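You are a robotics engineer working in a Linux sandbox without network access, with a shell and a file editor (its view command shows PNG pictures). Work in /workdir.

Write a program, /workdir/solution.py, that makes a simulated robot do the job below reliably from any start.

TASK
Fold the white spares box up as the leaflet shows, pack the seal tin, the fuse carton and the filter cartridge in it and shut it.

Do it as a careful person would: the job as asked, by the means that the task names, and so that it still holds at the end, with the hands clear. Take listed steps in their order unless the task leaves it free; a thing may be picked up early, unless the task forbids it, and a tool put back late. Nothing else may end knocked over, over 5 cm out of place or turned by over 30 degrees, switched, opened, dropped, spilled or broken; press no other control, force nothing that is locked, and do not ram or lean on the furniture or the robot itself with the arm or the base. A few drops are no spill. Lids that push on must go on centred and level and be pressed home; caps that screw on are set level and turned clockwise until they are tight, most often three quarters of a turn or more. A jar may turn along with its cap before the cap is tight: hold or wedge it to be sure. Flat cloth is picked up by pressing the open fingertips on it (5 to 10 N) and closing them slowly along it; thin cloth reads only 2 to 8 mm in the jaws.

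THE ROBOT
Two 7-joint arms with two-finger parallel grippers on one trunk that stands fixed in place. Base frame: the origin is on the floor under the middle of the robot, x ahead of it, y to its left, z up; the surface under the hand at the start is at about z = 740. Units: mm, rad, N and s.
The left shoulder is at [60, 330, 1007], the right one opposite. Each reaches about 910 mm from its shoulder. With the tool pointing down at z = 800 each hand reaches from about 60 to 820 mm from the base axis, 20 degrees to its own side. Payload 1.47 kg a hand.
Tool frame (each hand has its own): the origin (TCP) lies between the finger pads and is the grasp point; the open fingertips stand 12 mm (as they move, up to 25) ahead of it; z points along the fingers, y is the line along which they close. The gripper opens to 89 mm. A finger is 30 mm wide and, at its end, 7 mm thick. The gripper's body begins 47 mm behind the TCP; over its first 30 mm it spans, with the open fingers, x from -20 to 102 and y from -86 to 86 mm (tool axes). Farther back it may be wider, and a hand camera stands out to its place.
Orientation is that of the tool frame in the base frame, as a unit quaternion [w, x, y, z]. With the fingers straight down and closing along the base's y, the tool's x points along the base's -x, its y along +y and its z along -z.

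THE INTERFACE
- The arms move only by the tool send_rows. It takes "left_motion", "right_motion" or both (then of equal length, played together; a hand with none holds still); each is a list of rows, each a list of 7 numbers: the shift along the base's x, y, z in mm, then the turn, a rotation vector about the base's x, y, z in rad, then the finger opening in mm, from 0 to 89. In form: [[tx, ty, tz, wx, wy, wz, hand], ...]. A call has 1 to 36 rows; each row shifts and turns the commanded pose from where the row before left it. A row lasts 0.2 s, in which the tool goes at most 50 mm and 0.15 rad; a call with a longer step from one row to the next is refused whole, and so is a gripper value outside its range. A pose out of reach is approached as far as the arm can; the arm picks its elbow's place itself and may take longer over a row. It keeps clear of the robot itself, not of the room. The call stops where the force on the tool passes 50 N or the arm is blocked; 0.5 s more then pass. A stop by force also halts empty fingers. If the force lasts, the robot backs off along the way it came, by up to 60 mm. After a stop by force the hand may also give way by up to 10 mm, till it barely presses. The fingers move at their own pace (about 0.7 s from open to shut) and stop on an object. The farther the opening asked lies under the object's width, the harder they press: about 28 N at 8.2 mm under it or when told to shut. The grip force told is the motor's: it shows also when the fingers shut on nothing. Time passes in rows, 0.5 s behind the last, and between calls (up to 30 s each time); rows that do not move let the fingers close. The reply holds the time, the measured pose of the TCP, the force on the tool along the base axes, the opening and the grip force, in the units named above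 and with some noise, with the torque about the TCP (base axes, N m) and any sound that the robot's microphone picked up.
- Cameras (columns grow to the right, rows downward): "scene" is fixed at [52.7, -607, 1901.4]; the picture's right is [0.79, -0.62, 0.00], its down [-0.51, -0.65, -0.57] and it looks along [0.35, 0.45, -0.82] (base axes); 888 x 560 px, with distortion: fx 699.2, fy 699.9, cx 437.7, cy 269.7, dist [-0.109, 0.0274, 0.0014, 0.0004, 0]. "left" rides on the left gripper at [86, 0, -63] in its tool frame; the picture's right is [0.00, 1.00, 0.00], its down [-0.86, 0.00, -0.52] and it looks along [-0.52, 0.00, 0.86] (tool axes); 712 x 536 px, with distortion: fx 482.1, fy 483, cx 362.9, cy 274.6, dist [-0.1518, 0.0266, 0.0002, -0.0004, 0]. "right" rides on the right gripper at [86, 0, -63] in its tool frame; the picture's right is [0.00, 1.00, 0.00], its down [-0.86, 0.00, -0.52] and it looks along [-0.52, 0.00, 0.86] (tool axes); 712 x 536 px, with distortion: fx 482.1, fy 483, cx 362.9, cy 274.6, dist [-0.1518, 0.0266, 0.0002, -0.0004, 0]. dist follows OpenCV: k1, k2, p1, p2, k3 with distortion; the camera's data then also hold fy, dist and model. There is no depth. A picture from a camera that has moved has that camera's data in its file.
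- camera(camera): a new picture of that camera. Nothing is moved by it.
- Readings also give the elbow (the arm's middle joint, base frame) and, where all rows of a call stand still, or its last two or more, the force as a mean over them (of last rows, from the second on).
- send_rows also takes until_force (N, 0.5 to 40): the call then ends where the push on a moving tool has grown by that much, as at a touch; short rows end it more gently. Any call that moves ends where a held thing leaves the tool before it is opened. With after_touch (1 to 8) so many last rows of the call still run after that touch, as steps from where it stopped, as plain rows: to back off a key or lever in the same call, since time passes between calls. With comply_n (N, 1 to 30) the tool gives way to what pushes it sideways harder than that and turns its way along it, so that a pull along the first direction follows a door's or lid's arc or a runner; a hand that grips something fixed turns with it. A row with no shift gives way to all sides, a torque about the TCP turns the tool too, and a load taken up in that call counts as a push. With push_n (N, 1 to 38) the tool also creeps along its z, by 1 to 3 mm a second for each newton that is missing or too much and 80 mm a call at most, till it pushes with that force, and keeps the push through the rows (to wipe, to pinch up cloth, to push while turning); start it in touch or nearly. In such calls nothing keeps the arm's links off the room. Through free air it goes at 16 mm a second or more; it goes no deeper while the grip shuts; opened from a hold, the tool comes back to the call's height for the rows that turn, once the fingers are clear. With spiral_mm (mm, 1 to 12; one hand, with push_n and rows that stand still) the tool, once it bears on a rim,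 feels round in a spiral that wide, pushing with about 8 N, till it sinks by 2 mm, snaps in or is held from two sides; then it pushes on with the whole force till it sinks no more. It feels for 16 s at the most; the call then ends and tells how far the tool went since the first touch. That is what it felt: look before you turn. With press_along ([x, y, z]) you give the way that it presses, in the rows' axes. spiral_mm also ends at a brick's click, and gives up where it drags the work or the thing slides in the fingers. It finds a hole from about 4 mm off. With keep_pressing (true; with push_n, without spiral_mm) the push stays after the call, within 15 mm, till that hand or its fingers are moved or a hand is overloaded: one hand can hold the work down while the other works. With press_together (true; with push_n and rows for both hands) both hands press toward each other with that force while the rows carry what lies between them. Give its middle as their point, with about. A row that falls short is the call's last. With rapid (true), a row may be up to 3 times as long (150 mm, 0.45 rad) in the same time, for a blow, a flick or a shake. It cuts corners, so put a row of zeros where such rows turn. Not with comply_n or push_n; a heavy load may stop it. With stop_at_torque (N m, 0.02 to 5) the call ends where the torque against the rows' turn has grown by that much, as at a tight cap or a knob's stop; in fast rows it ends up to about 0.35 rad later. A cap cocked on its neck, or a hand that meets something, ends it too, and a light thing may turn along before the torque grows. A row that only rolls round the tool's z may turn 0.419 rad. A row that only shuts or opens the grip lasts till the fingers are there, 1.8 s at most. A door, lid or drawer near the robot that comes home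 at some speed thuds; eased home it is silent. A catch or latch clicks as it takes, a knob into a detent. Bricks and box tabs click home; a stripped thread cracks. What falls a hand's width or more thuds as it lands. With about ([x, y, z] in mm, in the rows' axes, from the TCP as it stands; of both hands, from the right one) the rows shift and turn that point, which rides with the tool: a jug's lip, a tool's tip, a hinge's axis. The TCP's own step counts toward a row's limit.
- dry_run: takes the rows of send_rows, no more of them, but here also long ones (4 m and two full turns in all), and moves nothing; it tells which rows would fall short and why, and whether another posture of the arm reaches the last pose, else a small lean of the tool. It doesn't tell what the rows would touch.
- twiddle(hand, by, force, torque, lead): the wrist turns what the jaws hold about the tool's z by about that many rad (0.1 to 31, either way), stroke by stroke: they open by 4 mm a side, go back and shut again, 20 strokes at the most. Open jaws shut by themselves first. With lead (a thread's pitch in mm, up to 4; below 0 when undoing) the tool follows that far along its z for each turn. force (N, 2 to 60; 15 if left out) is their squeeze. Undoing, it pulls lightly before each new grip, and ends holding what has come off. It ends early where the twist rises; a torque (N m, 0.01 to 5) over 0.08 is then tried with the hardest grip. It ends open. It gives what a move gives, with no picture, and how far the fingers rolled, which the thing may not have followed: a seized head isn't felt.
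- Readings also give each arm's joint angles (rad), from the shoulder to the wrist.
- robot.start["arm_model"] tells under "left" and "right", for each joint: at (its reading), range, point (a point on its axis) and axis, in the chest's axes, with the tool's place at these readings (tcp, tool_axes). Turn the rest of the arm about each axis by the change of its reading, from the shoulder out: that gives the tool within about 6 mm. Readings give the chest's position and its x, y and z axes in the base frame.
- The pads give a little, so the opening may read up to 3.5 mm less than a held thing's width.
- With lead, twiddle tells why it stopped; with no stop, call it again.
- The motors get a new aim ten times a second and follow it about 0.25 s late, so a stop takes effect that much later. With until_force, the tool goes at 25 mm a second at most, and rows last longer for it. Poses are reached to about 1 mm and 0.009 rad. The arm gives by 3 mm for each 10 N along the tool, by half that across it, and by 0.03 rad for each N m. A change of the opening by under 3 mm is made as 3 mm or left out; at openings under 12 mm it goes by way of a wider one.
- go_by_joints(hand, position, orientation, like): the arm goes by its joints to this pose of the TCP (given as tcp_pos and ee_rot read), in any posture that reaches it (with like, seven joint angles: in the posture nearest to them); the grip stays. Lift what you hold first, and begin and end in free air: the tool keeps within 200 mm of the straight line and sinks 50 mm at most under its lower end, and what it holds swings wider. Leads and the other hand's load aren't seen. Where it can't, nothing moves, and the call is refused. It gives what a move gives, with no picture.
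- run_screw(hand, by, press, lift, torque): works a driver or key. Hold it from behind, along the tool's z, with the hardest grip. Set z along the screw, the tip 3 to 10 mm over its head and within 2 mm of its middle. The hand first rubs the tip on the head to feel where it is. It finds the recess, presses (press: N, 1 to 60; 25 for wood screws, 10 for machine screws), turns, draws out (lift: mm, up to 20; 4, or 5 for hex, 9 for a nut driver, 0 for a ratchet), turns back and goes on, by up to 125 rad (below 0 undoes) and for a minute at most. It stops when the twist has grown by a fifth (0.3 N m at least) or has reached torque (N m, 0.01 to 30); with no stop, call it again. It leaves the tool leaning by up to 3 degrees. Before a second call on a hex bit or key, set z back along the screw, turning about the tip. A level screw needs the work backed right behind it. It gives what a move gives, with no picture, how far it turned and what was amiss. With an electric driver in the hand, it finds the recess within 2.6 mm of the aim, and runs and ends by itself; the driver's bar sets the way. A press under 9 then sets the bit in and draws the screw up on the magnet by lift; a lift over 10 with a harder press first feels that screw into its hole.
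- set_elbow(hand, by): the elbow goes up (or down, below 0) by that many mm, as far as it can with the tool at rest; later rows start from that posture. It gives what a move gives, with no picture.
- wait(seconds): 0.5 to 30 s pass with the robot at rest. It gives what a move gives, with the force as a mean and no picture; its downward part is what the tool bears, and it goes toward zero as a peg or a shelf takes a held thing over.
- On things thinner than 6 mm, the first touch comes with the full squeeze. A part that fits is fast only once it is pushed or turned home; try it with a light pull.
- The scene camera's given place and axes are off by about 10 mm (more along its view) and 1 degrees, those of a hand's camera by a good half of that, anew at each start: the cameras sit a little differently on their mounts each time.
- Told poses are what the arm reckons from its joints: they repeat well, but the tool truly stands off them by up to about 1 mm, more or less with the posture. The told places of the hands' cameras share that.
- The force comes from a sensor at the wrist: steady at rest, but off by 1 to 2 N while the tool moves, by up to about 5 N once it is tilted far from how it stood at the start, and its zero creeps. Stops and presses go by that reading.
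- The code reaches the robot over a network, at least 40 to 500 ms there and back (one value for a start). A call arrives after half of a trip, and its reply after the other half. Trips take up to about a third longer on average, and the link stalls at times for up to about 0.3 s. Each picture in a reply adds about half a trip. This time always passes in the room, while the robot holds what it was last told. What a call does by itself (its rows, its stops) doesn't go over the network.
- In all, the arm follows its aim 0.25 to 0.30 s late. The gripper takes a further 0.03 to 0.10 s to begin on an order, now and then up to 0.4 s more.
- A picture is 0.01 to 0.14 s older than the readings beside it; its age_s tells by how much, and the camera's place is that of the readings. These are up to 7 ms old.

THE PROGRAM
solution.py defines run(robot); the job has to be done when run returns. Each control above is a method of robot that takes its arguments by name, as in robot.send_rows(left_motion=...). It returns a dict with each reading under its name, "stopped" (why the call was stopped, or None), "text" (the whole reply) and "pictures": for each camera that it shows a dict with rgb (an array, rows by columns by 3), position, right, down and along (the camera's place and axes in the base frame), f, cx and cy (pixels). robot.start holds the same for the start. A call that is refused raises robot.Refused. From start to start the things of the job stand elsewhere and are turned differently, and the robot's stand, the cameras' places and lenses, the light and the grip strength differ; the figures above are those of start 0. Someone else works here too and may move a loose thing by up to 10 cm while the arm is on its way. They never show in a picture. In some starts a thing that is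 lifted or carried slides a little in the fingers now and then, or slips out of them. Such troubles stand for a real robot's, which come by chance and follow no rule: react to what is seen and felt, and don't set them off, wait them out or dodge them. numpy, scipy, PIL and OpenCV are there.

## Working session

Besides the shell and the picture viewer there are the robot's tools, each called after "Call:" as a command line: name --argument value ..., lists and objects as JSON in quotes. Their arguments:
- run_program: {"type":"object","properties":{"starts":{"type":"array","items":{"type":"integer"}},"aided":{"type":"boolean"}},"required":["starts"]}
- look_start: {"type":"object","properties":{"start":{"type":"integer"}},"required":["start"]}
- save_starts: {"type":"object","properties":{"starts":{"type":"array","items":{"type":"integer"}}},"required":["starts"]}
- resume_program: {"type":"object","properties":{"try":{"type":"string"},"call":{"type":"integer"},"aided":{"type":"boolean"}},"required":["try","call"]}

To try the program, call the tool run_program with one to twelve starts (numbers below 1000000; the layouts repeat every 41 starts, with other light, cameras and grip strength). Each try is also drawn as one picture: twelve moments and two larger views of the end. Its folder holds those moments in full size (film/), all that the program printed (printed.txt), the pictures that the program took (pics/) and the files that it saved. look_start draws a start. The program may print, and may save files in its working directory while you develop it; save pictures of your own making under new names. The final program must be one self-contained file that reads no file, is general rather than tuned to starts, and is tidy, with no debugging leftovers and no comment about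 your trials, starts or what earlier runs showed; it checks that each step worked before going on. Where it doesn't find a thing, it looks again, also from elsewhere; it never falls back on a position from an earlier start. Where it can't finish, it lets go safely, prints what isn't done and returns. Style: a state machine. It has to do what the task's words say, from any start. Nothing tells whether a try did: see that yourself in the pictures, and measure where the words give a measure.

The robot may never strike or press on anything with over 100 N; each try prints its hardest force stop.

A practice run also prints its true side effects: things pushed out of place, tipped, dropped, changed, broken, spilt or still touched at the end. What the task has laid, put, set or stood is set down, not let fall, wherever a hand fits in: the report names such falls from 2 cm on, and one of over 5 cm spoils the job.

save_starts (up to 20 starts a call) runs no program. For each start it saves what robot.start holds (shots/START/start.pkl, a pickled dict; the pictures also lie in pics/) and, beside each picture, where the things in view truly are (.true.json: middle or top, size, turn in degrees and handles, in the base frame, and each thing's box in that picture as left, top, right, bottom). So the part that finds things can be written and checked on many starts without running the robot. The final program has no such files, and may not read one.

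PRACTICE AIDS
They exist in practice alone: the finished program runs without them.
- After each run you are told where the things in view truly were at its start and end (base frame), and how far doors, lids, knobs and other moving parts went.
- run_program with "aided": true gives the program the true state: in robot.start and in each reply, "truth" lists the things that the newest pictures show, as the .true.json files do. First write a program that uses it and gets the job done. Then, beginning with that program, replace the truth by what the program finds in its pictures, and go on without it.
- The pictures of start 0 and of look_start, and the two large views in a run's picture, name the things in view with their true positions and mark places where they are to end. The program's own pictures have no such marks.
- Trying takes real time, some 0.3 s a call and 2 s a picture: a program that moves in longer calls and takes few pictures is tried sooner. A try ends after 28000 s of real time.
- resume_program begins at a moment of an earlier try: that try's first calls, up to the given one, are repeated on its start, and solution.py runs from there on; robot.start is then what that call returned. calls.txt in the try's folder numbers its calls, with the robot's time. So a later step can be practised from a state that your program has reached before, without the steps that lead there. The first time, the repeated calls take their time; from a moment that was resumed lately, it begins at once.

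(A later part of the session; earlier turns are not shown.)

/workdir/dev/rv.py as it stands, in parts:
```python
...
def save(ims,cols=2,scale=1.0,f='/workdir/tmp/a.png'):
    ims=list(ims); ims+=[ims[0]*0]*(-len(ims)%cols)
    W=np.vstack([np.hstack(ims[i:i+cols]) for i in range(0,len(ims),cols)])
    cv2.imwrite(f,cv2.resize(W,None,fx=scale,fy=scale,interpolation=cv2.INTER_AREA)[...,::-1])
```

Call:
run_program --starts '[2083,2084,2085,2086,2087,2088,2089,2090]'

```text
start 2083: the program ran to its end; ended at 615 s after 340 calls; force stops 0; side effects: none; picture: runs/127_start2083/film.png
truly, at the start (base frame, mm): white spares box middle [599.0, 63.0, 741.0], turned -61.0 degrees; seal tin middle [473.0, -119.0, 750.0], turned 90.0 degrees; white spares box inside top [600.0, 64.0, 743.0], turned -61.0 degrees; fuse carton middle [582.0, -218.0, 750.0], turned 171.0 degrees; filter cartridge middle [723.0, -160.0, 750.0], turned -105.0 degrees; white spares box right front ear middle [570.0, -76.0, 741.0], turned to -0.0 degrees (shut 90.0, open 0.0); white spares box left front ear middle [466.0, 111.0, 741.0], turned to -0.0 degrees (shut 90.0, open 0.0); white spares box left side middle [547.0, 156.0, 741.0], turned to -0.0 degrees (shut 90.0, open 0.0); white spares box inner wall middle [468.0, -10.0, 741.0], turned to -0.0 degrees (shut 90.0, open 0.0); white spares box right side middle [651.0, -31.0, 741.0], turned to -0.0 degrees (shut 90.0, open 0.0); white spares box wall top middle [493.0, 4.0, 741.0], turned to -0.0 degrees (shut 90.0, open 0.0); white spares box front wall middle [518.0, 18.0, 741.0], turned to -0.0 degrees (shut 90.0, open 0.0); white spares box left back ear middle [627.0, 201.0, 741.0], turned to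 0.0 degrees (shut 90.0, open 0.0); worn seal middle [572.0, 338.0, 745.0], turned 90.0 degrees; knurled piston nut middle [642.0, 463.0, 872.0], turned -90.0 degrees; white spares box back wall middle [680.0, 108.0, 741.0], turned to -0.0 degrees (shut 90.0, open 0.0)
truly, at the end (base frame, mm): white spares box middle [555.0, -22.0, 741.0], turned 0.0 degrees; knurled piston nut middle [642.0, 463.0, 872.0], turned -90.0 degrees; follower plate middle [642.0, 463.0, 858.0], turned 90.0 degrees; grease tub middle [382.0, -570.0, 764.0], turned -90.0 degrees; new seal middle [642.0, 463.0, 847.0], turned 90.0 degrees; guide ring middle [642.0, 463.0, 834.0], turned 90.0 degrees; new seal middle [642.0, 463.0, 820.0], turned 90.0 degrees; worn seal middle [572.0, 338.0, 745.0], turned 90.0 degrees; oil bottle middle [382.0, -718.0, 785.0], turned -90.0 degrees
truly, parts that move: white spares box right front ear turns from 90 (shut) to 0 (open) degrees: -0 at the start, -19.6 to 153.7 on the way, 89.6 at the end; white spares box left front ear turns from 90 (shut) to 0 (open) degrees: -0 at the start, -24.9 to 154.8 on the way, 89.6 at the end; white spares box left side turns from 90 (shut) to 0 (open) degrees: -0 at the start, -0.1 to 146.1 on the way, 89.2 at the end; white spares box inner wall turns from 90 (shut) to 0 (open) degrees: -0 at the start, -0.2 to 126.1 on the way, 95.1 at the end; white spares box right side turns from 90 (shut) to 0 (open) degrees: -0 at the start, -0 to 144.2 on the way, 89.3 at the end; white spares box wall top turns from 90 (shut) to 0 (open) degrees: -0 at the start, -0 to 88 on the way, 84.1 at the end; white spares box front wall turns from 90 (shut) to 0 (open) degrees: -0 at the start, -0.1 to 90.7 on the way, 89.5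 at the end; white spares box left back ear turns from 90 (shut) to 0 (open) degrees: 0 at the start, -24.8 to 162.4 on the way, 89.5 at the end
The box is folded, packed and shut.

start 2084: the program ran to its end; ended at 635 s after 342 calls; force stops 0; side effects: none; picture: runs/127_start2084/film.png
truly, at the start (base frame, mm): white spares box middle [493.0, 119.0, 741.0], turned -101.0 degrees; seal tin middle [393.0, -54.0, 750.0], turned 87.0 degrees; white spares box inside top [494.0, 119.0, 743.0], turned -101.0 degrees; fuse carton middle [644.0, -187.0, 750.0], turned -106.0 degrees; filter cartridge middle [479.0, -125.0, 750.0], turned 164.0 degrees; white spares box front wall middle [402.0, 137.0, 741.0], turned to -0.0 degrees (shut 90.0, open 0.0); white spares box wall top middle [374.0, 142.0, 741.0], turned to -0.0 degrees (shut 90.0, open 0.0); white spares box inner wall middle [346.0, 147.0, 741.0], turned to -0.0 degrees (shut 90.0, open 0.0); white spares box left front ear middle [422.0, 242.0, 741.0], turned to -0.0 degrees (shut 90.0, open 0.0); white spares box left side middle [513.0, 224.0, 741.0], turned to -0.0 degrees (shut 90.0, open 0.0); white spares box right front ear middle [382.0, 32.0, 741.0], turned to -0.0 degrees (shut 90.0, open 0.0); white spares box right side middle [473.0, 14.0, 741.0], turned to -0.0 degrees (shut 90.0, open 0.0); white spares box back wall middle [583.0, 102.0, 741.0], turned to -0.0 degrees (shut 90.0, open 0.0); white spares box left back ear middle [603.0, 207.0, 741.0], turned to 0.0 degrees (shut 90.0, open 0.0); white spares box right back ear middle [563.0, -3.0, 741.0], turned to 0.0 degrees (shut 90.0, open 0.0); worn seal middle [472.0, 338.0, 745.0], turned 90.0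 degrees
truly, at the end (base frame, mm): white spares box middle [467.0, -19.0, 741.0], turned 0.0 degrees; knurled piston nut middle [542.0, 463.0, 872.0], turned -90.0 degrees; follower plate middle [542.0, 463.0, 858.0], turned 90.0 degrees; new seal middle [542.0, 463.0, 847.0], turned 90.0 degrees; guide ring middle [542.0, 463.0, 834.0], turned 90.0 degrees; new seal middle [542.0, 463.0, 820.0], turned 90.0 degrees; worn seal middle [472.0, 338.0, 745.0], turned 90.0 degrees; grease tub middle [282.0, -570.0, 764.0], turned -90.0 degrees; worn seal middle [562.0, 338.0, 745.0], turned 90.0 degrees; care caddy middle [462.0, -695.0, 750.0], turned -90.0 degrees; scrap tray middle [542.0, 603.0, 754.0], turned -90.0 degrees
truly, parts that move: white spares box front wall turns from 90 (shut) to 0 (open) degrees: -0 at the start, -0.1 to 90.5 on the way, 89.4 at the end; white spares box wall top turns from 90 (shut) to 0 (open) degrees: -0 at the start, -0 to 97.7 on the way, 89.1 at the end; white spares box inner wall turns from 90 (shut) to 0 (open) degrees: -0 at the start, -0 to 110 on the way, 90.1 at the end; white spares box left front ear turns from 90 (shut) to 0 (open) degrees: -0 at the start, -26.6 to 154.5 on the way, 89.6 at the end; white spares box left side turns from 90 (shut) to 0 (open) degrees: -0 at the start, -0 to 146.7 on the way, 89.3 at the end; white spares box right front ear turns from 90 (shut) to 0 (open) degrees: -0 at the start, -22.3 to 154.9 on the way, 89.6 at the end; white spares box right side turns from 90 (shut) to 0 (open) degrees: -0 at the start, -0 to 145.2 on the way, 89.9 at the end; white spares box back wall turns from 90 (shut) to 0 (open) degrees: -0 at the start, -0.5 to 90.5 on the way, 87.5 at the end
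The box is folded, packed and shut.

start 2085: the program ran to its end; ended at 670 s after 332 calls; force stops 0; side effects: none; picture: runs/127_start2085/film.png
truly, at the start (base frame, mm): white spares box middle [518.0, 65.0, 741.0], turned -92.0 degrees; seal tin middle [544.0, -114.0, 750.0], turned -92.0 degrees; white spares box inside top [520.0, 65.0, 743.0], turned -92.0 degrees; fuse carton middle [494.0, -203.0, 750.0], turned 61.0 degrees; filter cartridge middle [675.0, -142.0, 750.0], turned -26.0 degrees; white spares box inner wall middle [368.0, 69.0, 741.0], turned to -0.0 degrees (shut 90.0, open 0.0); white spares box left front ear middle [429.0, 175.0, 741.0], turned to -0.0 degrees (shut 90.0, open 0.0); white spares box wall top middle [397.0, 69.0, 741.0], turned to -0.0 degrees (shut 90.0, open 0.0); white spares box front wall middle [426.0, 68.0, 741.0], turned to -0.0 degrees (shut 90.0, open 0.0); white spares box left side middle [521.0, 172.0, 741.0], turned to -0.0 degrees (shut 90.0, open 0.0); white spares box right front ear middle [422.0, -39.0, 741.0], turned to -0.0 degrees (shut 90.0, open 0.0); white spares box right side middle [515.0, -42.0, 741.0], turned to -0.0 degrees (shut 90.0, open 0.0); worn seal middle [472.0, 338.0, 745.0], turned 90.0 degrees; white spares box left back ear middle [613.0, 169.0, 741.0], turned to 0.0 degrees (shut 90.0, open 0.0); white spares box back wall middle [610.0, 62.0, 741.0], turned to -0.0 degrees (shut 90.0, open 0.0); knurled piston nut middle [542.0, 463.0, 872.0], turned -90.0 degrees
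truly, at the end (base frame, mm): white spares box middle [467.0, -19.0, 741.0], turned 0.0 degrees; worn seal middle [472.0, 338.0, 745.0], turned 90.0 degrees; grease tub middle [282.0, -570.0, 764.0], turned -90.0 degrees; worn seal middle [562.0, 338.0, 745.0], turned 90.0 degrees; care caddy middle [462.0, -695.0, 750.0], turned -90.0 degrees
truly, parts that move: white spares box inner wall turns from 90 (shut) to 0 (open) degrees: -0 at the start, -0 to 110.5 on the way, 89 at the end; white spares box left front ear turns from 90 (shut) to 0 (open) degrees: -0 at the start, -25.1 to 154.8 on the way, 89.6 at the end; white spares box wall top turns from 90 (shut) to 0 (open) degrees: -0 at the start, -0 to 97.8 on the way, 90.3 at the end; white spares box front wall turns from 90 (shut) to 0 (open) degrees: -0 at the start, -0.1 to 90.6 on the way, 89.4 at the end; white spares box left side turns from 90 (shut) to 0 (open) degrees: -0 at the start, -0 to 146.2 on the way, 89.3 at the end; white spares box right front ear turns from 90 (shut) to 0 (open) degrees: -0 at the start, -20 to 156.1 on the way, 89.6 at the end; white spares box right side turns from 90 (shut) to 0 (open) degrees: -0 at the start, -0 to 144.3 on the way, 89.8 at the end; white spares box left back ear turns from 90 (shut) to 0 (open) degrees: 0 at the start, -25.1 to 163 on the way, 89.4 at the end
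Trouble in inspect_tray: it found no way there; nothing moved
The box is folded, packed and shut.

start 2086: the program ran to its end; ended at 646 s after 337 calls; force stops 0; side effects: none; picture: runs/127_start2086/film.png
truly, at the start (base frame, mm): white spares box middle [451.0, 91.0, 741.0], turned -67.0 degrees; seal tin middle [356.0, -175.0, 750.0], turned 25.0 degrees; white spares box inside top [452.0, 92.0, 743.0], turned -67.0 degrees; fuse carton middle [522.0, -148.0, 750.0], turned 164.0 degrees; filter cartridge middle [450.0, -167.0, 750.0], turned -5.0 degrees; box leaflet middle [694.0, -232.0, 873.0], turned -93.0 degrees; white spares box left side middle [409.0, 190.0, 741.0], turned to -0.0 degrees (shut 90.0, open 0.0); white spares box back wall middle [536.0, 128.0, 741.0], turned to -0.0 degrees (shut 90.0, open 0.0); white spares box front wall middle [366.0, 55.0, 741.0], turned to -0.0 degrees (shut 90.0, open 0.0); white spares box left back ear middle [493.0, 226.0, 741.0], turned to 0.0 degrees (shut 90.0, open 0.0); white spares box left front ear middle [324.0, 153.0, 741.0], turned to -0.0 degrees (shut 90.0, open 0.0); white spares box wall top middle [340.0, 44.0, 741.0], turned to -0.0 degrees (shut 90.0, open 0.0); white spares box right side middle [493.0, -7.0, 741.0], turned to -0.0 degrees (shut 90.0, open 0.0); white spares box right back ear middle [577.0, 29.0, 741.0], turned to 0.0 degrees (shut 90.0, open 0.0); white spares box inner wall middle [313.0, 32.0, 741.0], turned to -0.0 degrees (shut 90.0, open 0.0); white spares box right front ear middle [408.0, -43.0, 741.0], turned to -0.0 degrees (shut 90.0, open 0.0)
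truly, at the end (base frame, mm): white spares box middle [448.0, 41.0, 741.0], turned 1.0 degrees; knurled piston nut middle [492.0, 513.0, 872.0], turned -90.0 degrees; follower plate middle [492.0, 513.0, 858.0], turned 90.0 degrees; new seal middle [492.0, 513.0, 847.0], turned 90.0 degrees; guide ring middle [492.0, 513.0, 834.0], turned 90.0 degrees; new seal middle [492.0, 513.0, 820.0], turned 90.0 degrees; worn seal middle [422.0, 388.0, 745.0], turned 90.0 degrees; grease tub middle [232.0, -520.0, 764.0], turned -90.0 degrees; worn seal middle [512.0, 388.0, 745.0], turned 90.0 degrees; care caddy middle [412.0, -645.0, 750.0], turned -90.0 degrees; oil bottle middle [232.0, -668.0, 785.0], turned -90.0 degrees
truly, parts that move: white spares box left side turns from 90 (shut) to 0 (open) degrees: -0 at the start, -0 to 145.5 on the way, 90.8 at the end; white spares box back wall turns from 90 (shut) to 0 (open) degrees: -0 at the start, -0.4 to 90.5 on the way, 87.5 at the end; white spares box front wall turns from 90 (shut) to 0 (open) degrees: -0 at the start, -0.1 to 90.5 on the way, 89.4 at the end; white spares box left back ear turns from 90 (shut) to 0 (open) degrees: 0 at the start, -23.1 to 162.2 on the way, 89.5 at the end; white spares box left front ear turns from 90 (shut) to 0 (open) degrees: -0 at the start, -23.1 to 153.2 on the way, 89.6 at the end; white spares box wall top turns from 90 (shut) to 0 (open) degrees: -0 at the start, -0 to 98.5 on the way, 89.4 at the end; white spares box right side turns from 90 (shut) to 0 (open) degrees: -0 at the start, -0.1 to 144.9 on the way, 89.8 at the end; white spares box right back ear turns from 90 (shut) to 0 (open) degrees: 0 at the start, -21.6 to 164.9 on the way, 89.4 at the end
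The box is folded, packed and shut.

start 2087: the program ran to its end; ended at 635 s after 329 calls; force stops 0; side effects: none; picture: runs/127_start2087/film.png
truly, at the start (base frame, mm): white spares box middle [482.0, 72.0, 741.0], turned -77.0 degrees; seal tin middle [388.0, -221.0, 750.0], turned -146.0 degrees; white spares box inside top [484.0, 72.0, 743.0], turned -77.0 degrees; fuse carton middle [589.0, -196.0, 750.0], turned -80.0 degrees; filter cartridge middle [491.0, -156.0, 750.0], turned 42.0 degrees; white spares box front wall middle [392.0, 52.0, 741.0], turned to -0.0 degrees (shut 90.0, open 0.0); white spares box left side middle [458.0, 177.0, 741.0], turned to -0.0 degrees (shut 90.0, open 0.0); white spares box wall top middle [364.0, 45.0, 741.0], turned to -0.0 degrees (shut 90.0, open 0.0); white spares box left front ear middle [368.0, 156.0, 741.0], turned to -0.0 degrees (shut 90.0, open 0.0); white spares box back wall middle [572.0, 93.0, 741.0], turned to -0.0 degrees (shut 90.0, open 0.0); white spares box inner wall middle [336.0, 39.0, 741.0], turned to -0.0 degrees (shut 90.0, open 0.0); white spares box right side middle [506.0, -32.0, 741.0], turned to -0.0 degrees (shut 90.0, open 0.0); white spares box left back ear middle [548.0, 197.0, 741.0], turned to 0.0 degrees (shut 90.0, open 0.0); white spares box right front ear middle [416.0, -53.0, 741.0], turned to -0.0 degrees (shut 90.0, open 0.0); white spares box right back ear middle [595.0, -12.0, 741.0], turned to 0.0 degrees (shut 90.0, open 0.0); white spares box lid middle [657.0, 112.0, 741.0], turned to -0.0 degrees (shut 90.0, open 0.0)
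truly, at the end (base frame, mm): white spares box middle [464.0, -21.0, 741.0], turned 0.0 degrees; knurled piston nut middle [542.0, 463.0, 872.0], turned -90.0 degrees; follower plate middle [542.0, 463.0, 858.0], turned 90.0 degrees; new seal middle [542.0, 463.0, 847.0], turned 90.0 degrees; guide ring middle [542.0, 463.0, 834.0], turned 90.0 degrees; new seal middle [542.0, 463.0, 820.0], turned 90.0 degrees; grease tub middle [282.0, -570.0, 764.0], turned -90.0 degrees; worn seal middle [562.0, 338.0, 745.0], turned 90.0 degrees; care caddy middle [462.0, -695.0, 750.0], turned -90.0 degrees; scrap tray middle [542.0, 603.0, 754.0], turned -90.0 degrees
truly, parts that move: white spares box front wall turns from 90 (shut) to 0 (open) degrees: -0 at the start, -0.1 to 90.6 on the way, 89.4 at the end; white spares box left side turns from 90 (shut) to 0 (open) degrees: -0 at the start, -0 to 146.3 on the way, 89.5 at the end; white spares box wall top turns from 90 (shut) to 0 (open) degrees: -0 at the start, -0 to 98.6 on the way, 89.5 at the end; white spares box left front ear turns from 90 (shut) to 0 (open) degrees: -0 at the start, -25.5 to 154.7 on the way, 89.6 at the end; white spares box back wall turns from 90 (shut) to 0 (open) degrees: -0 at the start, -0.7 to 90.5 on the way, 87.5 at the end; white spares box inner wall turns from 90 (shut) to 0 (open) degrees: -0 at the start, -0 to 109.9 on the way, 89.7 at the end; white spares box right side turns from 90 (shut) to 0 (open) degrees: -0 at the start, -0 to 145.3 on the way, 89.9 at the end; white spares box left back ear turns from 90 (shut) to 0 (open) degrees: 0 at the start, -25.5 to 162.5 on the way, 89.4 at the end
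The box is folded, packed and shut.

start 2088: the program ran to its end; ended at 600 s after 326 calls; force stops 0; side effects: none; picture: runs/127_start2088/film.png
truly, at the start (base frame, mm): white spares box middle [503.0, 92.0, 741.0], turned -86.0 degrees; seal tin middle [449.0, -98.0, 750.0], turned 37.0 degrees; white spares box inside top [504.0, 92.0, 743.0], turned -86.0 degrees; fuse carton middle [419.0, -195.0, 750.0], turned 158.0 degrees; filter cartridge middle [540.0, -125.0, 750.0], turned -101.0 degrees; white spares box left front ear middle [403.0, 192.0, 741.0], turned to -0.0 degrees (shut 90.0, open 0.0); white spares box left side middle [495.0, 198.0, 741.0], turned to -0.0 degrees (shut 90.0, open 0.0); white spares box front wall middle [410.0, 85.0, 741.0], turned to -0.0 degrees (shut 90.0, open 0.0); white spares box wall top middle [382.0, 83.0, 741.0], turned to -0.0 degrees (shut 90.0, open 0.0); white spares box inner wall middle [353.0, 81.0, 741.0], turned to -0.0 degrees (shut 90.0, open 0.0); white spares box left back ear middle [586.0, 205.0, 741.0], turned to 0.0 degrees (shut 90.0, open 0.0); white spares box back wall middle [595.0, 98.0, 741.0], turned to -0.0 degrees (shut 90.0, open 0.0); white spares box right front ear middle [418.0, -22.0, 741.0], turned to -0.0 degrees (shut 90.0, open 0.0); white spares box right side middle [510.0, -15.0, 741.0], turned to -0.0 degrees (shut 90.0, open 0.0); worn seal middle [472.0, 388.0, 745.0], turned 90.0 degrees; white spares box right back ear middle [602.0, -9.0, 741.0], turned to 0.0 degrees (shut 90.0, open 0.0)
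truly, at the end (base frame, mm): white spares box middle [468.0, 22.0, 741.0], turned -1.0 degrees; grease tub middle [282.0, -520.0, 764.0], turned -90.0 degrees; care caddy middle [462.0, -645.0, 750.0], turned -90.0 degrees; oil bottle middle [282.0, -668.0, 785.0], turned -90.0 degrees
truly, parts that move: white spares box left front ear turns from 90 (shut) to 0 (open) degrees: -0 at the start, -23.2 to 153.7 on the way, 89.6 at the end; white spares box left side turns from 90 (shut) to 0 (open) degrees: -0 at the start, -0 to 145.5 on the way, 89.3 at the end; white spares box front wall turns from 90 (shut) to 0 (open) degrees: -0 at the start, -0.1 to 90.5 on the way, 89.4 at the end; white spares box wall top turns from 90 (shut) to 0 (open) degrees: -0 at the start, -0 to 94.4 on the way, 89 at the end; white spares box inner wall turns from 90 (shut) to 0 (open) degrees: -0 at the start, -0 to 109.1 on the way, 90.3 at the end; white spares box left back ear turns from 90 (shut) to 0 (open) degrees: 0 at the start, -23.1 to 161.8 on the way, 89.4 at the end; white spares box back wall turns from 90 (shut) to 0 (open) degrees: -0 at the start, -0.4 to 90.5 on the way, 87.5 at the end; white spares box right front ear turns from 90 (shut) to 0 (open) degrees: -0 at the start, -22.4 to 153.7 on the way, 89.6 at the end
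Trouble in inspect_lid: it found no way there; nothing moved
The box is folded, packed and shut.

start 2089: the program ran to its end; ended at 631 s after 303 calls; force stops 0; side effects: none; picture: runs/127_start2089/film.png
truly, at the start (base frame, mm): white spares box middle [454.0, 121.0, 741.0], turned -106.0 degrees; seal tin middle [296.0, -256.0, 750.0], turned 123.0 degrees; white spares box inside top [455.0, 121.0, 743.0], turned -106.0 degrees; fuse carton middle [450.0, -203.0, 750.0], turned -103.0 degrees; filter cartridge middle [336.0, -165.0, 750.0], turned 156.0 degrees; white spares box front wall middle [365.0, 147.0, 741.0], turned to -0.0 degrees (shut 90.0, open 0.0); white spares box back wall middle [542.0, 96.0, 741.0], turned to -0.0 degrees (shut 90.0, open 0.0); white spares box right side middle [424.0, 19.0, 741.0], turned to -0.0 degrees (shut 90.0, open 0.0); white spares box left side middle [484.0, 224.0, 741.0], turned to -0.0 degrees (shut 90.0, open 0.0); white spares box wall top middle [337.0, 155.0, 741.0], turned to -0.0 degrees (shut 90.0, open 0.0); white spares box right front ear middle [335.0, 45.0, 741.0], turned to -0.0 degrees (shut 90.0, open 0.0); white spares box left front ear middle [395.0, 250.0, 741.0], turned to -0.0 degrees (shut 90.0, open 0.0); white spares box right back ear middle [512.0, -7.0, 741.0], turned to 0.0 degrees (shut 90.0, open 0.0); white spares box inner wall middle [310.0, 163.0, 741.0], turned to -0.0 degrees (shut 90.0, open 0.0); white spares box left back ear middle [572.0, 198.0, 741.0], turned to 0.0 degrees (shut 90.0, open 0.0); white spares box lid middle [626.0, 71.0, 741.0], turned to -0.0 degrees (shut 90.0, open 0.0)
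truly, at the end (base frame, mm): white spares box middle [450.0, -20.0, 741.0], turned -1.0 degrees; white spares box inside top [450.0, -18.0, 743.0], turned -1.0 degrees; knurled piston nut middle [442.0, 463.0, 872.0], turned -90.0 degrees; follower plate middle [442.0, 463.0, 858.0], turned 90.0 degrees; new seal middle [442.0, 463.0, 847.0], turned 90.0 degrees; guide ring middle [442.0, 463.0, 834.0], turned 90.0 degrees; new seal middle [442.0, 463.0, 820.0], turned 90.0 degrees; worn seal middle [372.0, 338.0, 745.0], turned 90.0 degrees; worn seal middle [462.0, 338.0, 745.0], turned 90.0 degrees; scrap tray middle [442.0, 603.0, 754.0], turned -90.0 degrees; grease tub middle [182.0, -570.0, 764.0], turned -90.0 degrees; care caddy middle [362.0, -695.0, 750.0], turned -90.0 degrees; box leaflet middle [686.0, -285.0, 873.0], turned -90.0 degrees; piston leaflet middle [722.0, 465.0, 873.0], turned -90.0 degrees
truly, parts that move: white spares box front wall turns from 90 (shut) to 0 (open) degrees: -0 at the start, -0.1 to 90.5 on the way, 89.4 at the end; white spares box back wall turns from 90 (shut) to 0 (open) degrees: -0 at the start, -0.4 to 90.5 on the way, 87.6 at the end; white spares box right side turns from 90 (shut) to 0 (open) degrees: -0 at the start, -0 to 147.7 on the way, 89.9 at the end; white spares box left side turns from 90 (shut) to 0 (open) degrees: -0 at the start, -0 to 146.8 on the way, 90.9 at the end; white spares box wall top turns from 90 (shut) to 0 (open) degrees: -0 at the start, -0 to 97.7 on the way, 91.6 at the end; white spares box right front ear turns from 90 (shut) to 0 (open) degrees: -0 at the start, -29.2 to 155.9 on the way, 89.6 at the end; white spares box left front ear turns from 90 (shut) to 0 (open)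 degrees: -0 at the start, -26.8 to 154.5 on the way, 89.6 at the end; white spares box right back ear turns from 90 (shut) to 0 (open) degrees: 0 at the start, -29.1 to 163.2 on the way, 89.5 at the end
The box is folded, packed and shut.

start 2090: the program ran to its end; ended at 615 s after 318 calls; force stops 0; side effects: none; picture: runs/127_start2090/film.png
truly, at the start (base frame, mm): white spares box middle [482.0, 88.0, 741.0], turned -100.0 degrees; seal tin middle [598.0, -220.0, 750.0], turned 42.0 degrees; white spares box inside top [484.0, 87.0, 743.0], turned -100.0 degrees; fuse carton middle [628.0, -130.0, 750.0], turned -175.0 degrees; filter cartridge middle [419.0, -223.0, 750.0], turned 100.0 degrees; white spares box front wall middle [391.0, 103.0, 741.0], turned to -0.0 degrees (shut 90.0, open 0.0); white spares box wall top middle [363.0, 108.0, 741.0], turned to -0.0 degrees (shut 90.0, open 0.0); white spares box inner wall middle [335.0, 112.0, 741.0], turned to -0.0 degrees (shut 90.0, open 0.0); white spares box right front ear middle [373.0, -3.0, 741.0], turned to -0.0 degrees (shut 90.0, open 0.0); white spares box left front ear middle [409.0, 208.0, 741.0], turned to -0.0 degrees (shut 90.0, open 0.0); grease tub middle [332.0, -570.0, 764.0], turned -90.0 degrees; white spares box right side middle [465.0, -18.0, 741.0], turned to -0.0 degrees (shut 90.0, open 0.0); white spares box left side middle [500.0, 193.0, 741.0], turned to -0.0 degrees (shut 90.0, open 0.0); white spares box back wall middle [573.0, 72.0, 741.0], turned to -0.0 degrees (shut 90.0, open 0.0); white spares box right back ear middle [555.0, -33.0, 741.0], turned to 0.0 degrees (shut 90.0, open 0.0); white spares box left back ear middle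 [591.0, 178.0, 741.0], turned to 0.0 degrees (shut 90.0, open 0.0)
truly, at the end (base frame, mm): white spares box middle [506.0, -18.0, 741.0], turned -1.0 degrees; knurled piston nut middle [592.0, 463.0, 872.0], turned -90.0 degrees; follower plate middle [592.0, 463.0, 858.0], turned 90.0 degrees; new seal middle [592.0, 463.0, 847.0], turned 90.0 degrees; guide ring middle [592.0, 463.0, 834.0], turned 90.0 degrees; new seal middle [592.0, 463.0, 820.0], turned 90.0 degrees; grease tub middle [332.0, -570.0, 764.0], turned -90.0 degrees; worn seal middle [522.0, 338.0, 745.0], turned 90.0 degrees; worn seal middle [612.0, 338.0, 745.0], turned 90.0 degrees
truly, parts that move: white spares box front wall turns from 90 (shut) to 0 (open) degrees: -0 at the start, -0.1 to 90.7 on the way, 89.5 at the end; white spares box wall top turns from 90 (shut) to 0 (open) degrees: -0 at the start, -0 to 89.3 on the way, 85.6 at the end; white spares box inner wall turns from 90 (shut) to 0 (open) degrees: -0 at the start, -0.1 to 126.1 on the way, 94 at the end; white spares box right front ear turns from 90 (shut) to 0 (open) degrees: -0 at the start, -24.1 to 153.4 on the way, 89.6 at the end; white spares box left front ear turns from 90 (shut) to 0 (open) degrees: -0 at the start, -23.4 to 155.9 on the way, 89.6 at the end; white spares box right side turns from 90 (shut) to 0 (open) degrees: -0 at the start, -0 to 145.9 on the way, 89.2 at the end; white spares box left side turns from 90 (shut) to 0 (open) degrees: -0 at the start, -0 to 145.6 on the way, 89.2 at the end; white spares box back wall turns from 90 (shut) to 0 (open) degrees: -0 at the start, -0.6 to 90.5 on the way, 87.5 at the end
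The box is folded, packed and shut.
```

```bash
cd /workdir; python -c "
from PIL import Image, ImageDraw
import glob
ds=sorted(glob.glob('runs/126_start*')+glob.glob('runs/127_start*'))
out=Image.new('RGB',(356*5,268*4))
for i,d in enumerate(ds):
    ps=sorted(glob.glob(d+'/pics/*.png')+glob.glob(d+'/pics/*.jpg'))
    ps=[p for p in ps if 'scene' not in p]
    im=Image.open(ps[-1]).convert('RGB').resize((356,268))
    ImageDraw.Draw(im).text((5,5),d[-9:],fill=(255,0,0))
    out.paste(im,((i%5)*356,(i//5)*268))
out.save('/tmp/m126.png')
"
md5sum solution.py runs/12[2367]_start*/solution.py | cut -c1-32 | sort | uniq -c
grep -H Trouble runs/12[2367]_start*/printed.txt | cut -c1-200
grep -L 'folded, packed and shut' runs/12[2367]_start*/printed.txt
grep -n -E "open\(|truth|pickle|imwrite|\.save\(|time\.sleep" solution.py
```

```text
     42 78030cc7491722ab365567d46fe6a278
runs/122_start2053/printed.txt:Trouble in inspect_tray: the box is not where it was left
runs/122_start2053/printed.txt:Trouble in drag: the arm stopped in row 25 (left hand): the force on the tool passed its limit at 50 N (the readings are from after the stop); the commanded pose is now 
runs/122_start2055/printed.txt:Trouble in inspect_lid: it found no way there; nothing moved
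runs/123_start2066/printed.txt:Trouble in pack: the seal tin is not between the fingers
runs/123_start2068/printed.txt:Trouble in crease: the arm stopped in row 14 (left hand): the force on the tool passed its limit at 56 N (the readings are from after the stop); the commanded pose is no
runs/126_start2051/printed.txt:Trouble in inspect_lid: it found no way there; nothing moved
runs/126_start2075/printed.txt:Trouble in make_room: the fuse carton is not between the fingers
runs/127_start2085/printed.txt:Trouble in inspect_tray: it found no way there; nothing moved
runs/127_start2088/printed.txt:Trouble in inspect_lid: it found no way there; nothing moved
```

View /tmp/m126.png

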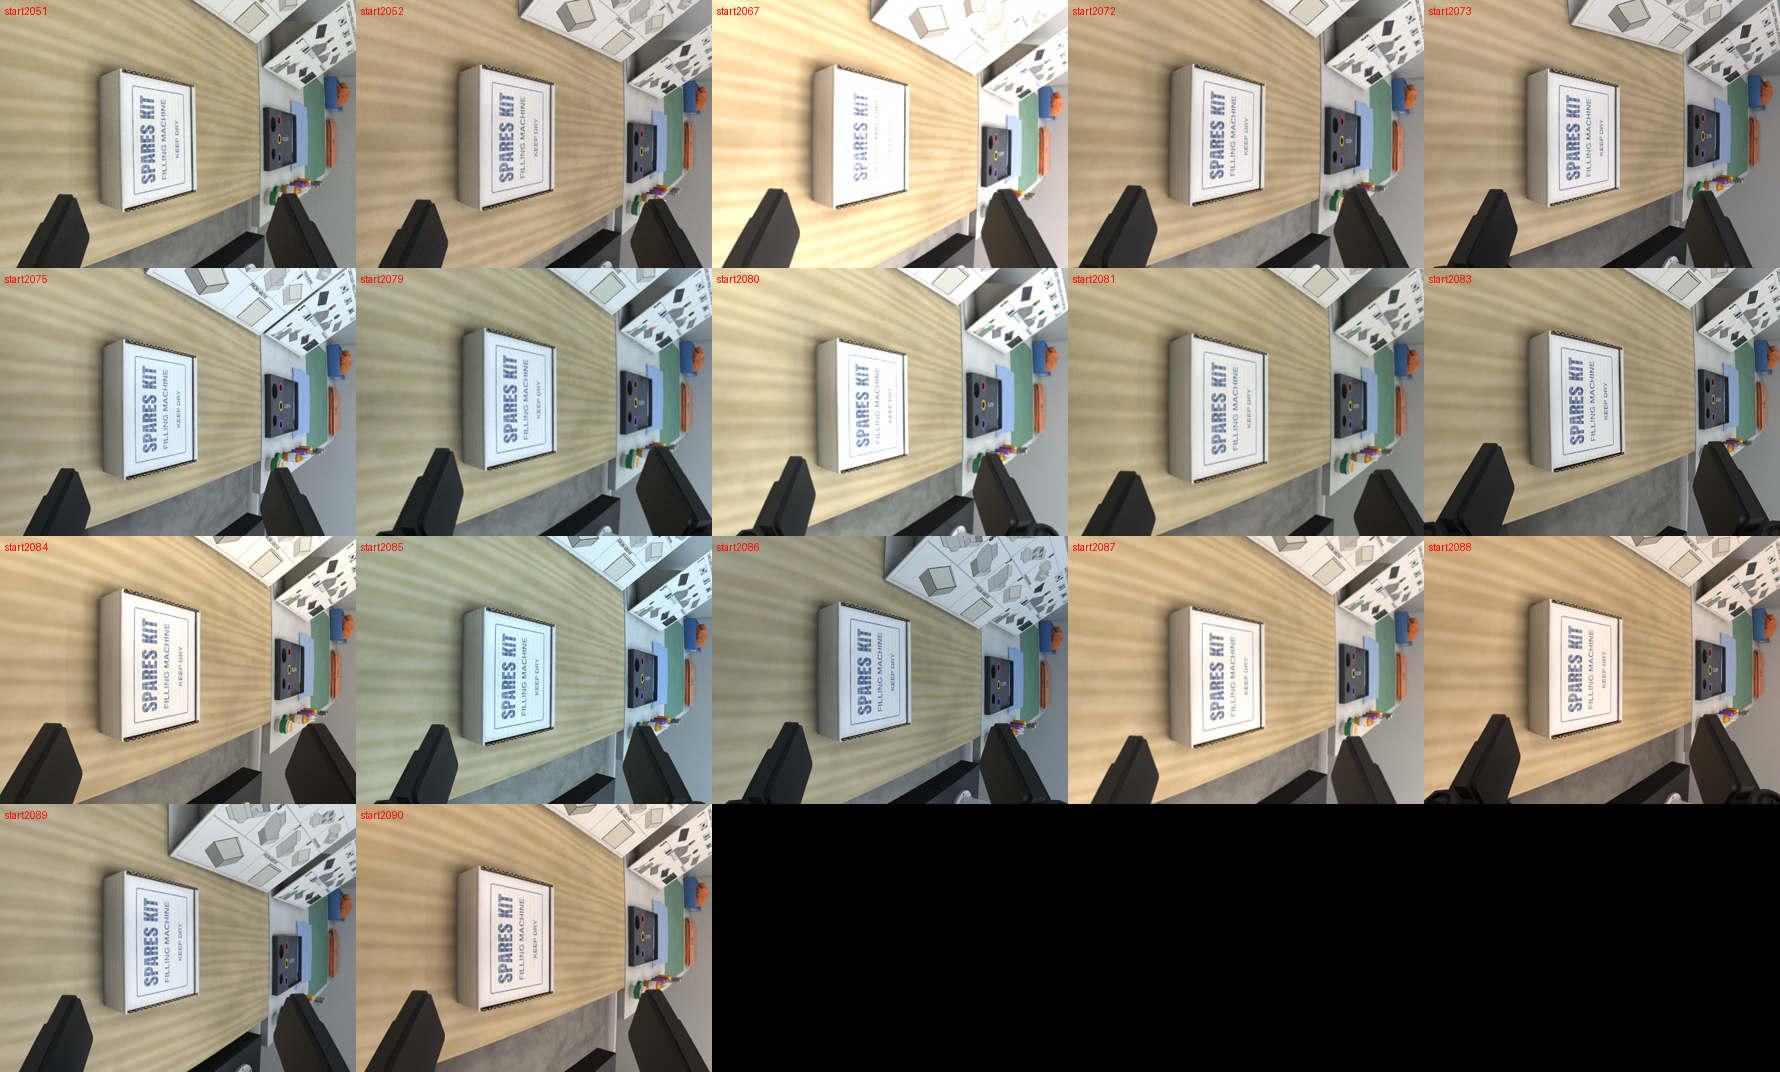

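```bash
cd /workdir; python -c "
from PIL import Image, ImageDraw
import glob
ds=sorted(glob.glob('runs/12[2367]_start*'),key=lambda d:d[-4:])
out=Image.new('RGB',(280*7,240*6))
for i,d in enumerate(ds):
    ps=[p for p in sorted(glob.glob(d+'/pics/*_right.png'))]
    im=Image.open(ps[-2]).convert('RGB').crop((130,70,590,464)).resize((280,240))
    ImageDraw.Draw(im).text((5,5),d[-4:],fill=(255,0,0))
    out.paste(im,((i%7)*280,(i//7)*240))
out.save('/tmp/mpk.png')
"
```

```text
(no output)
```

View /tmp/mpk.png

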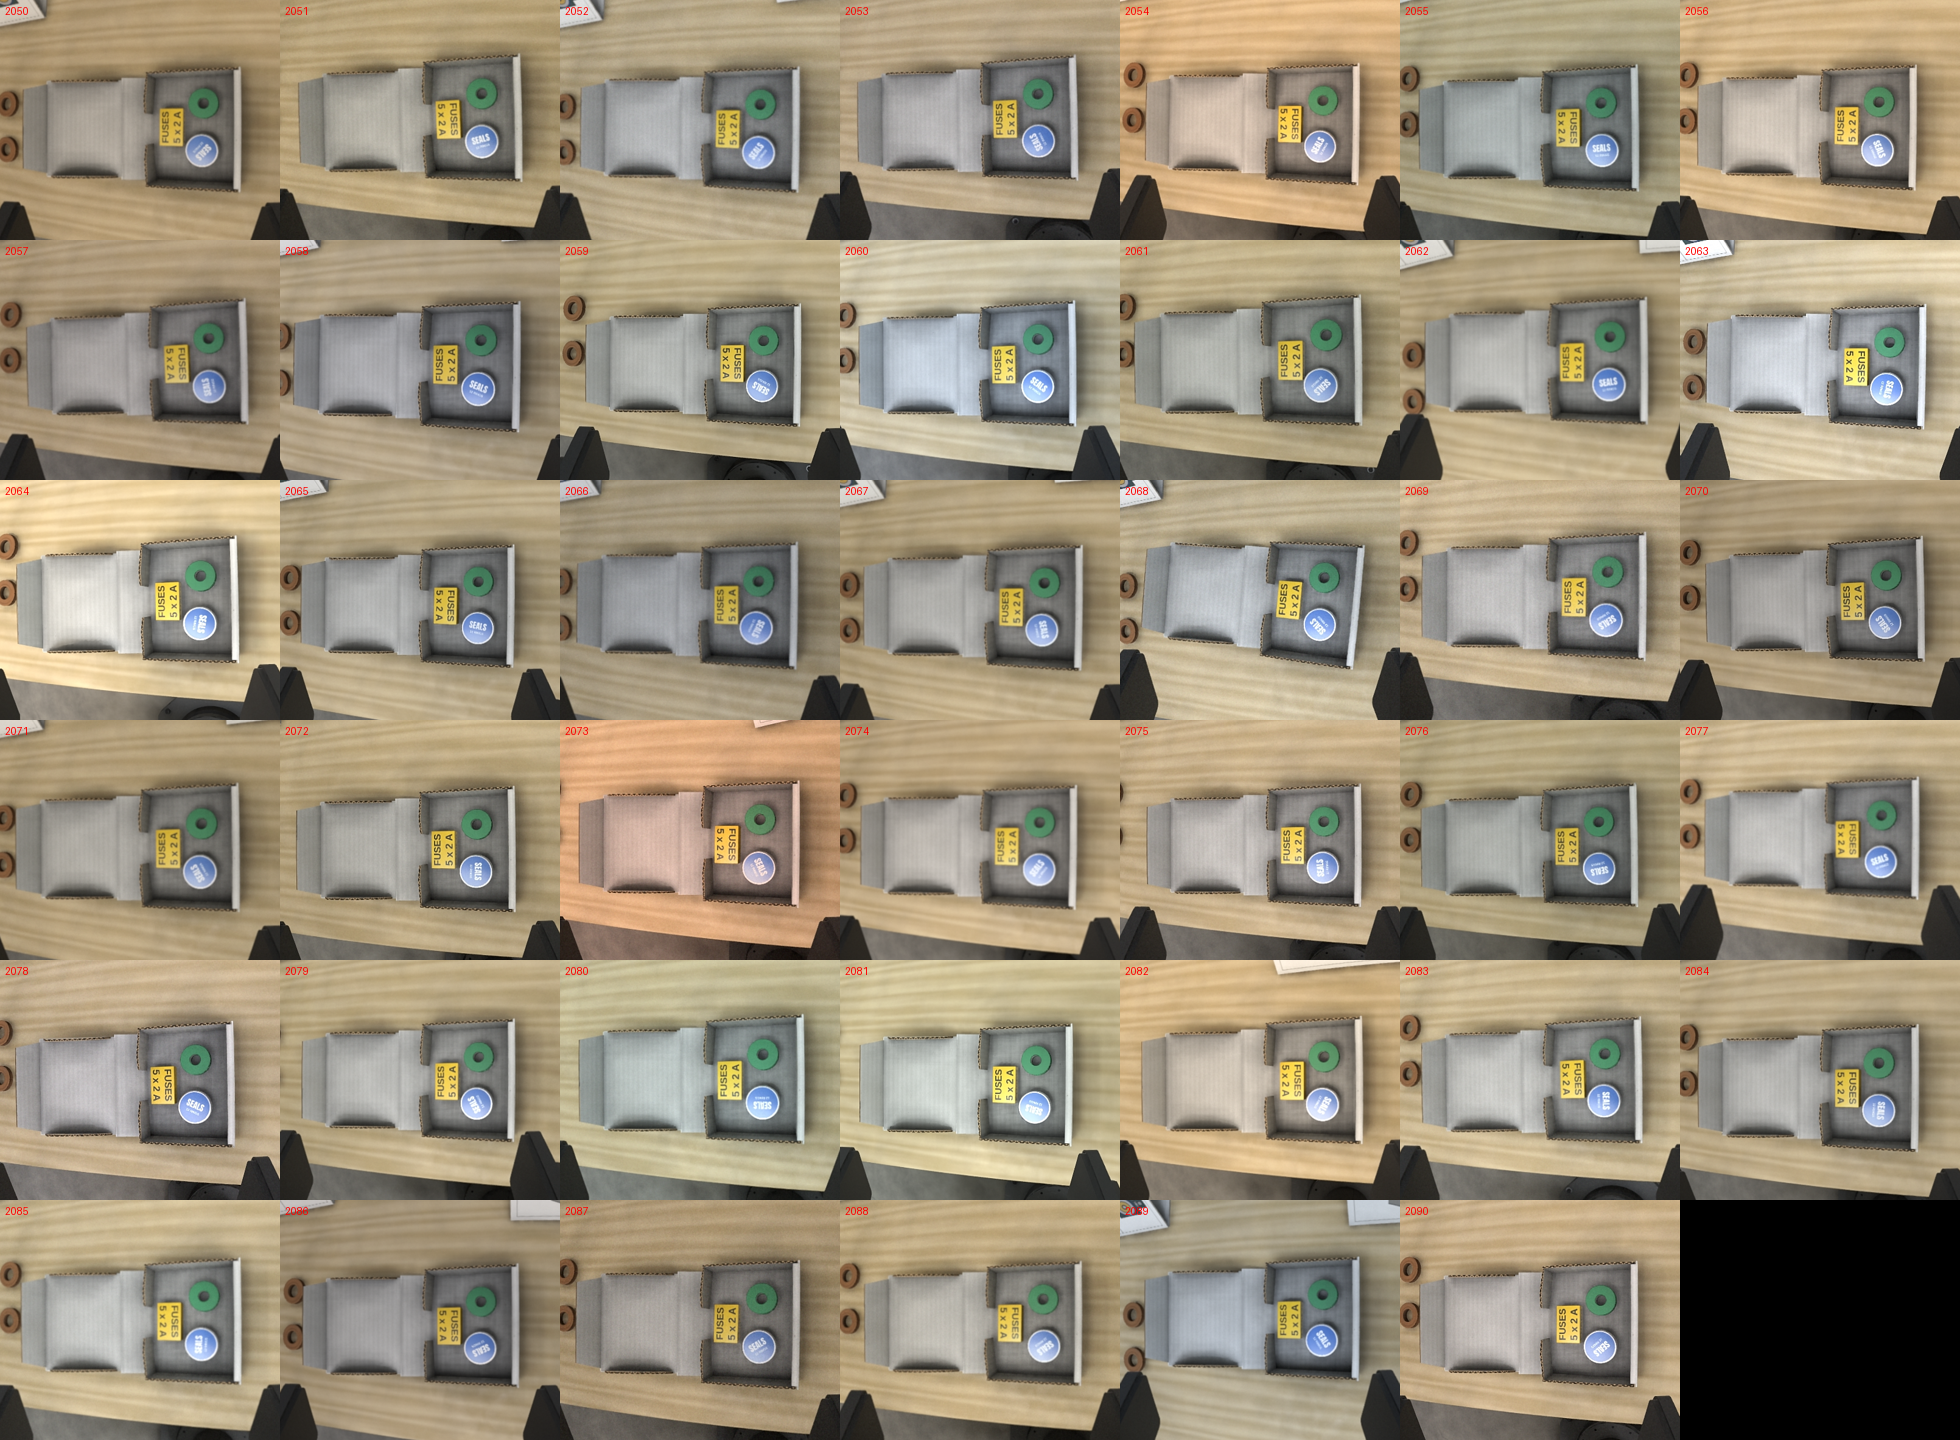

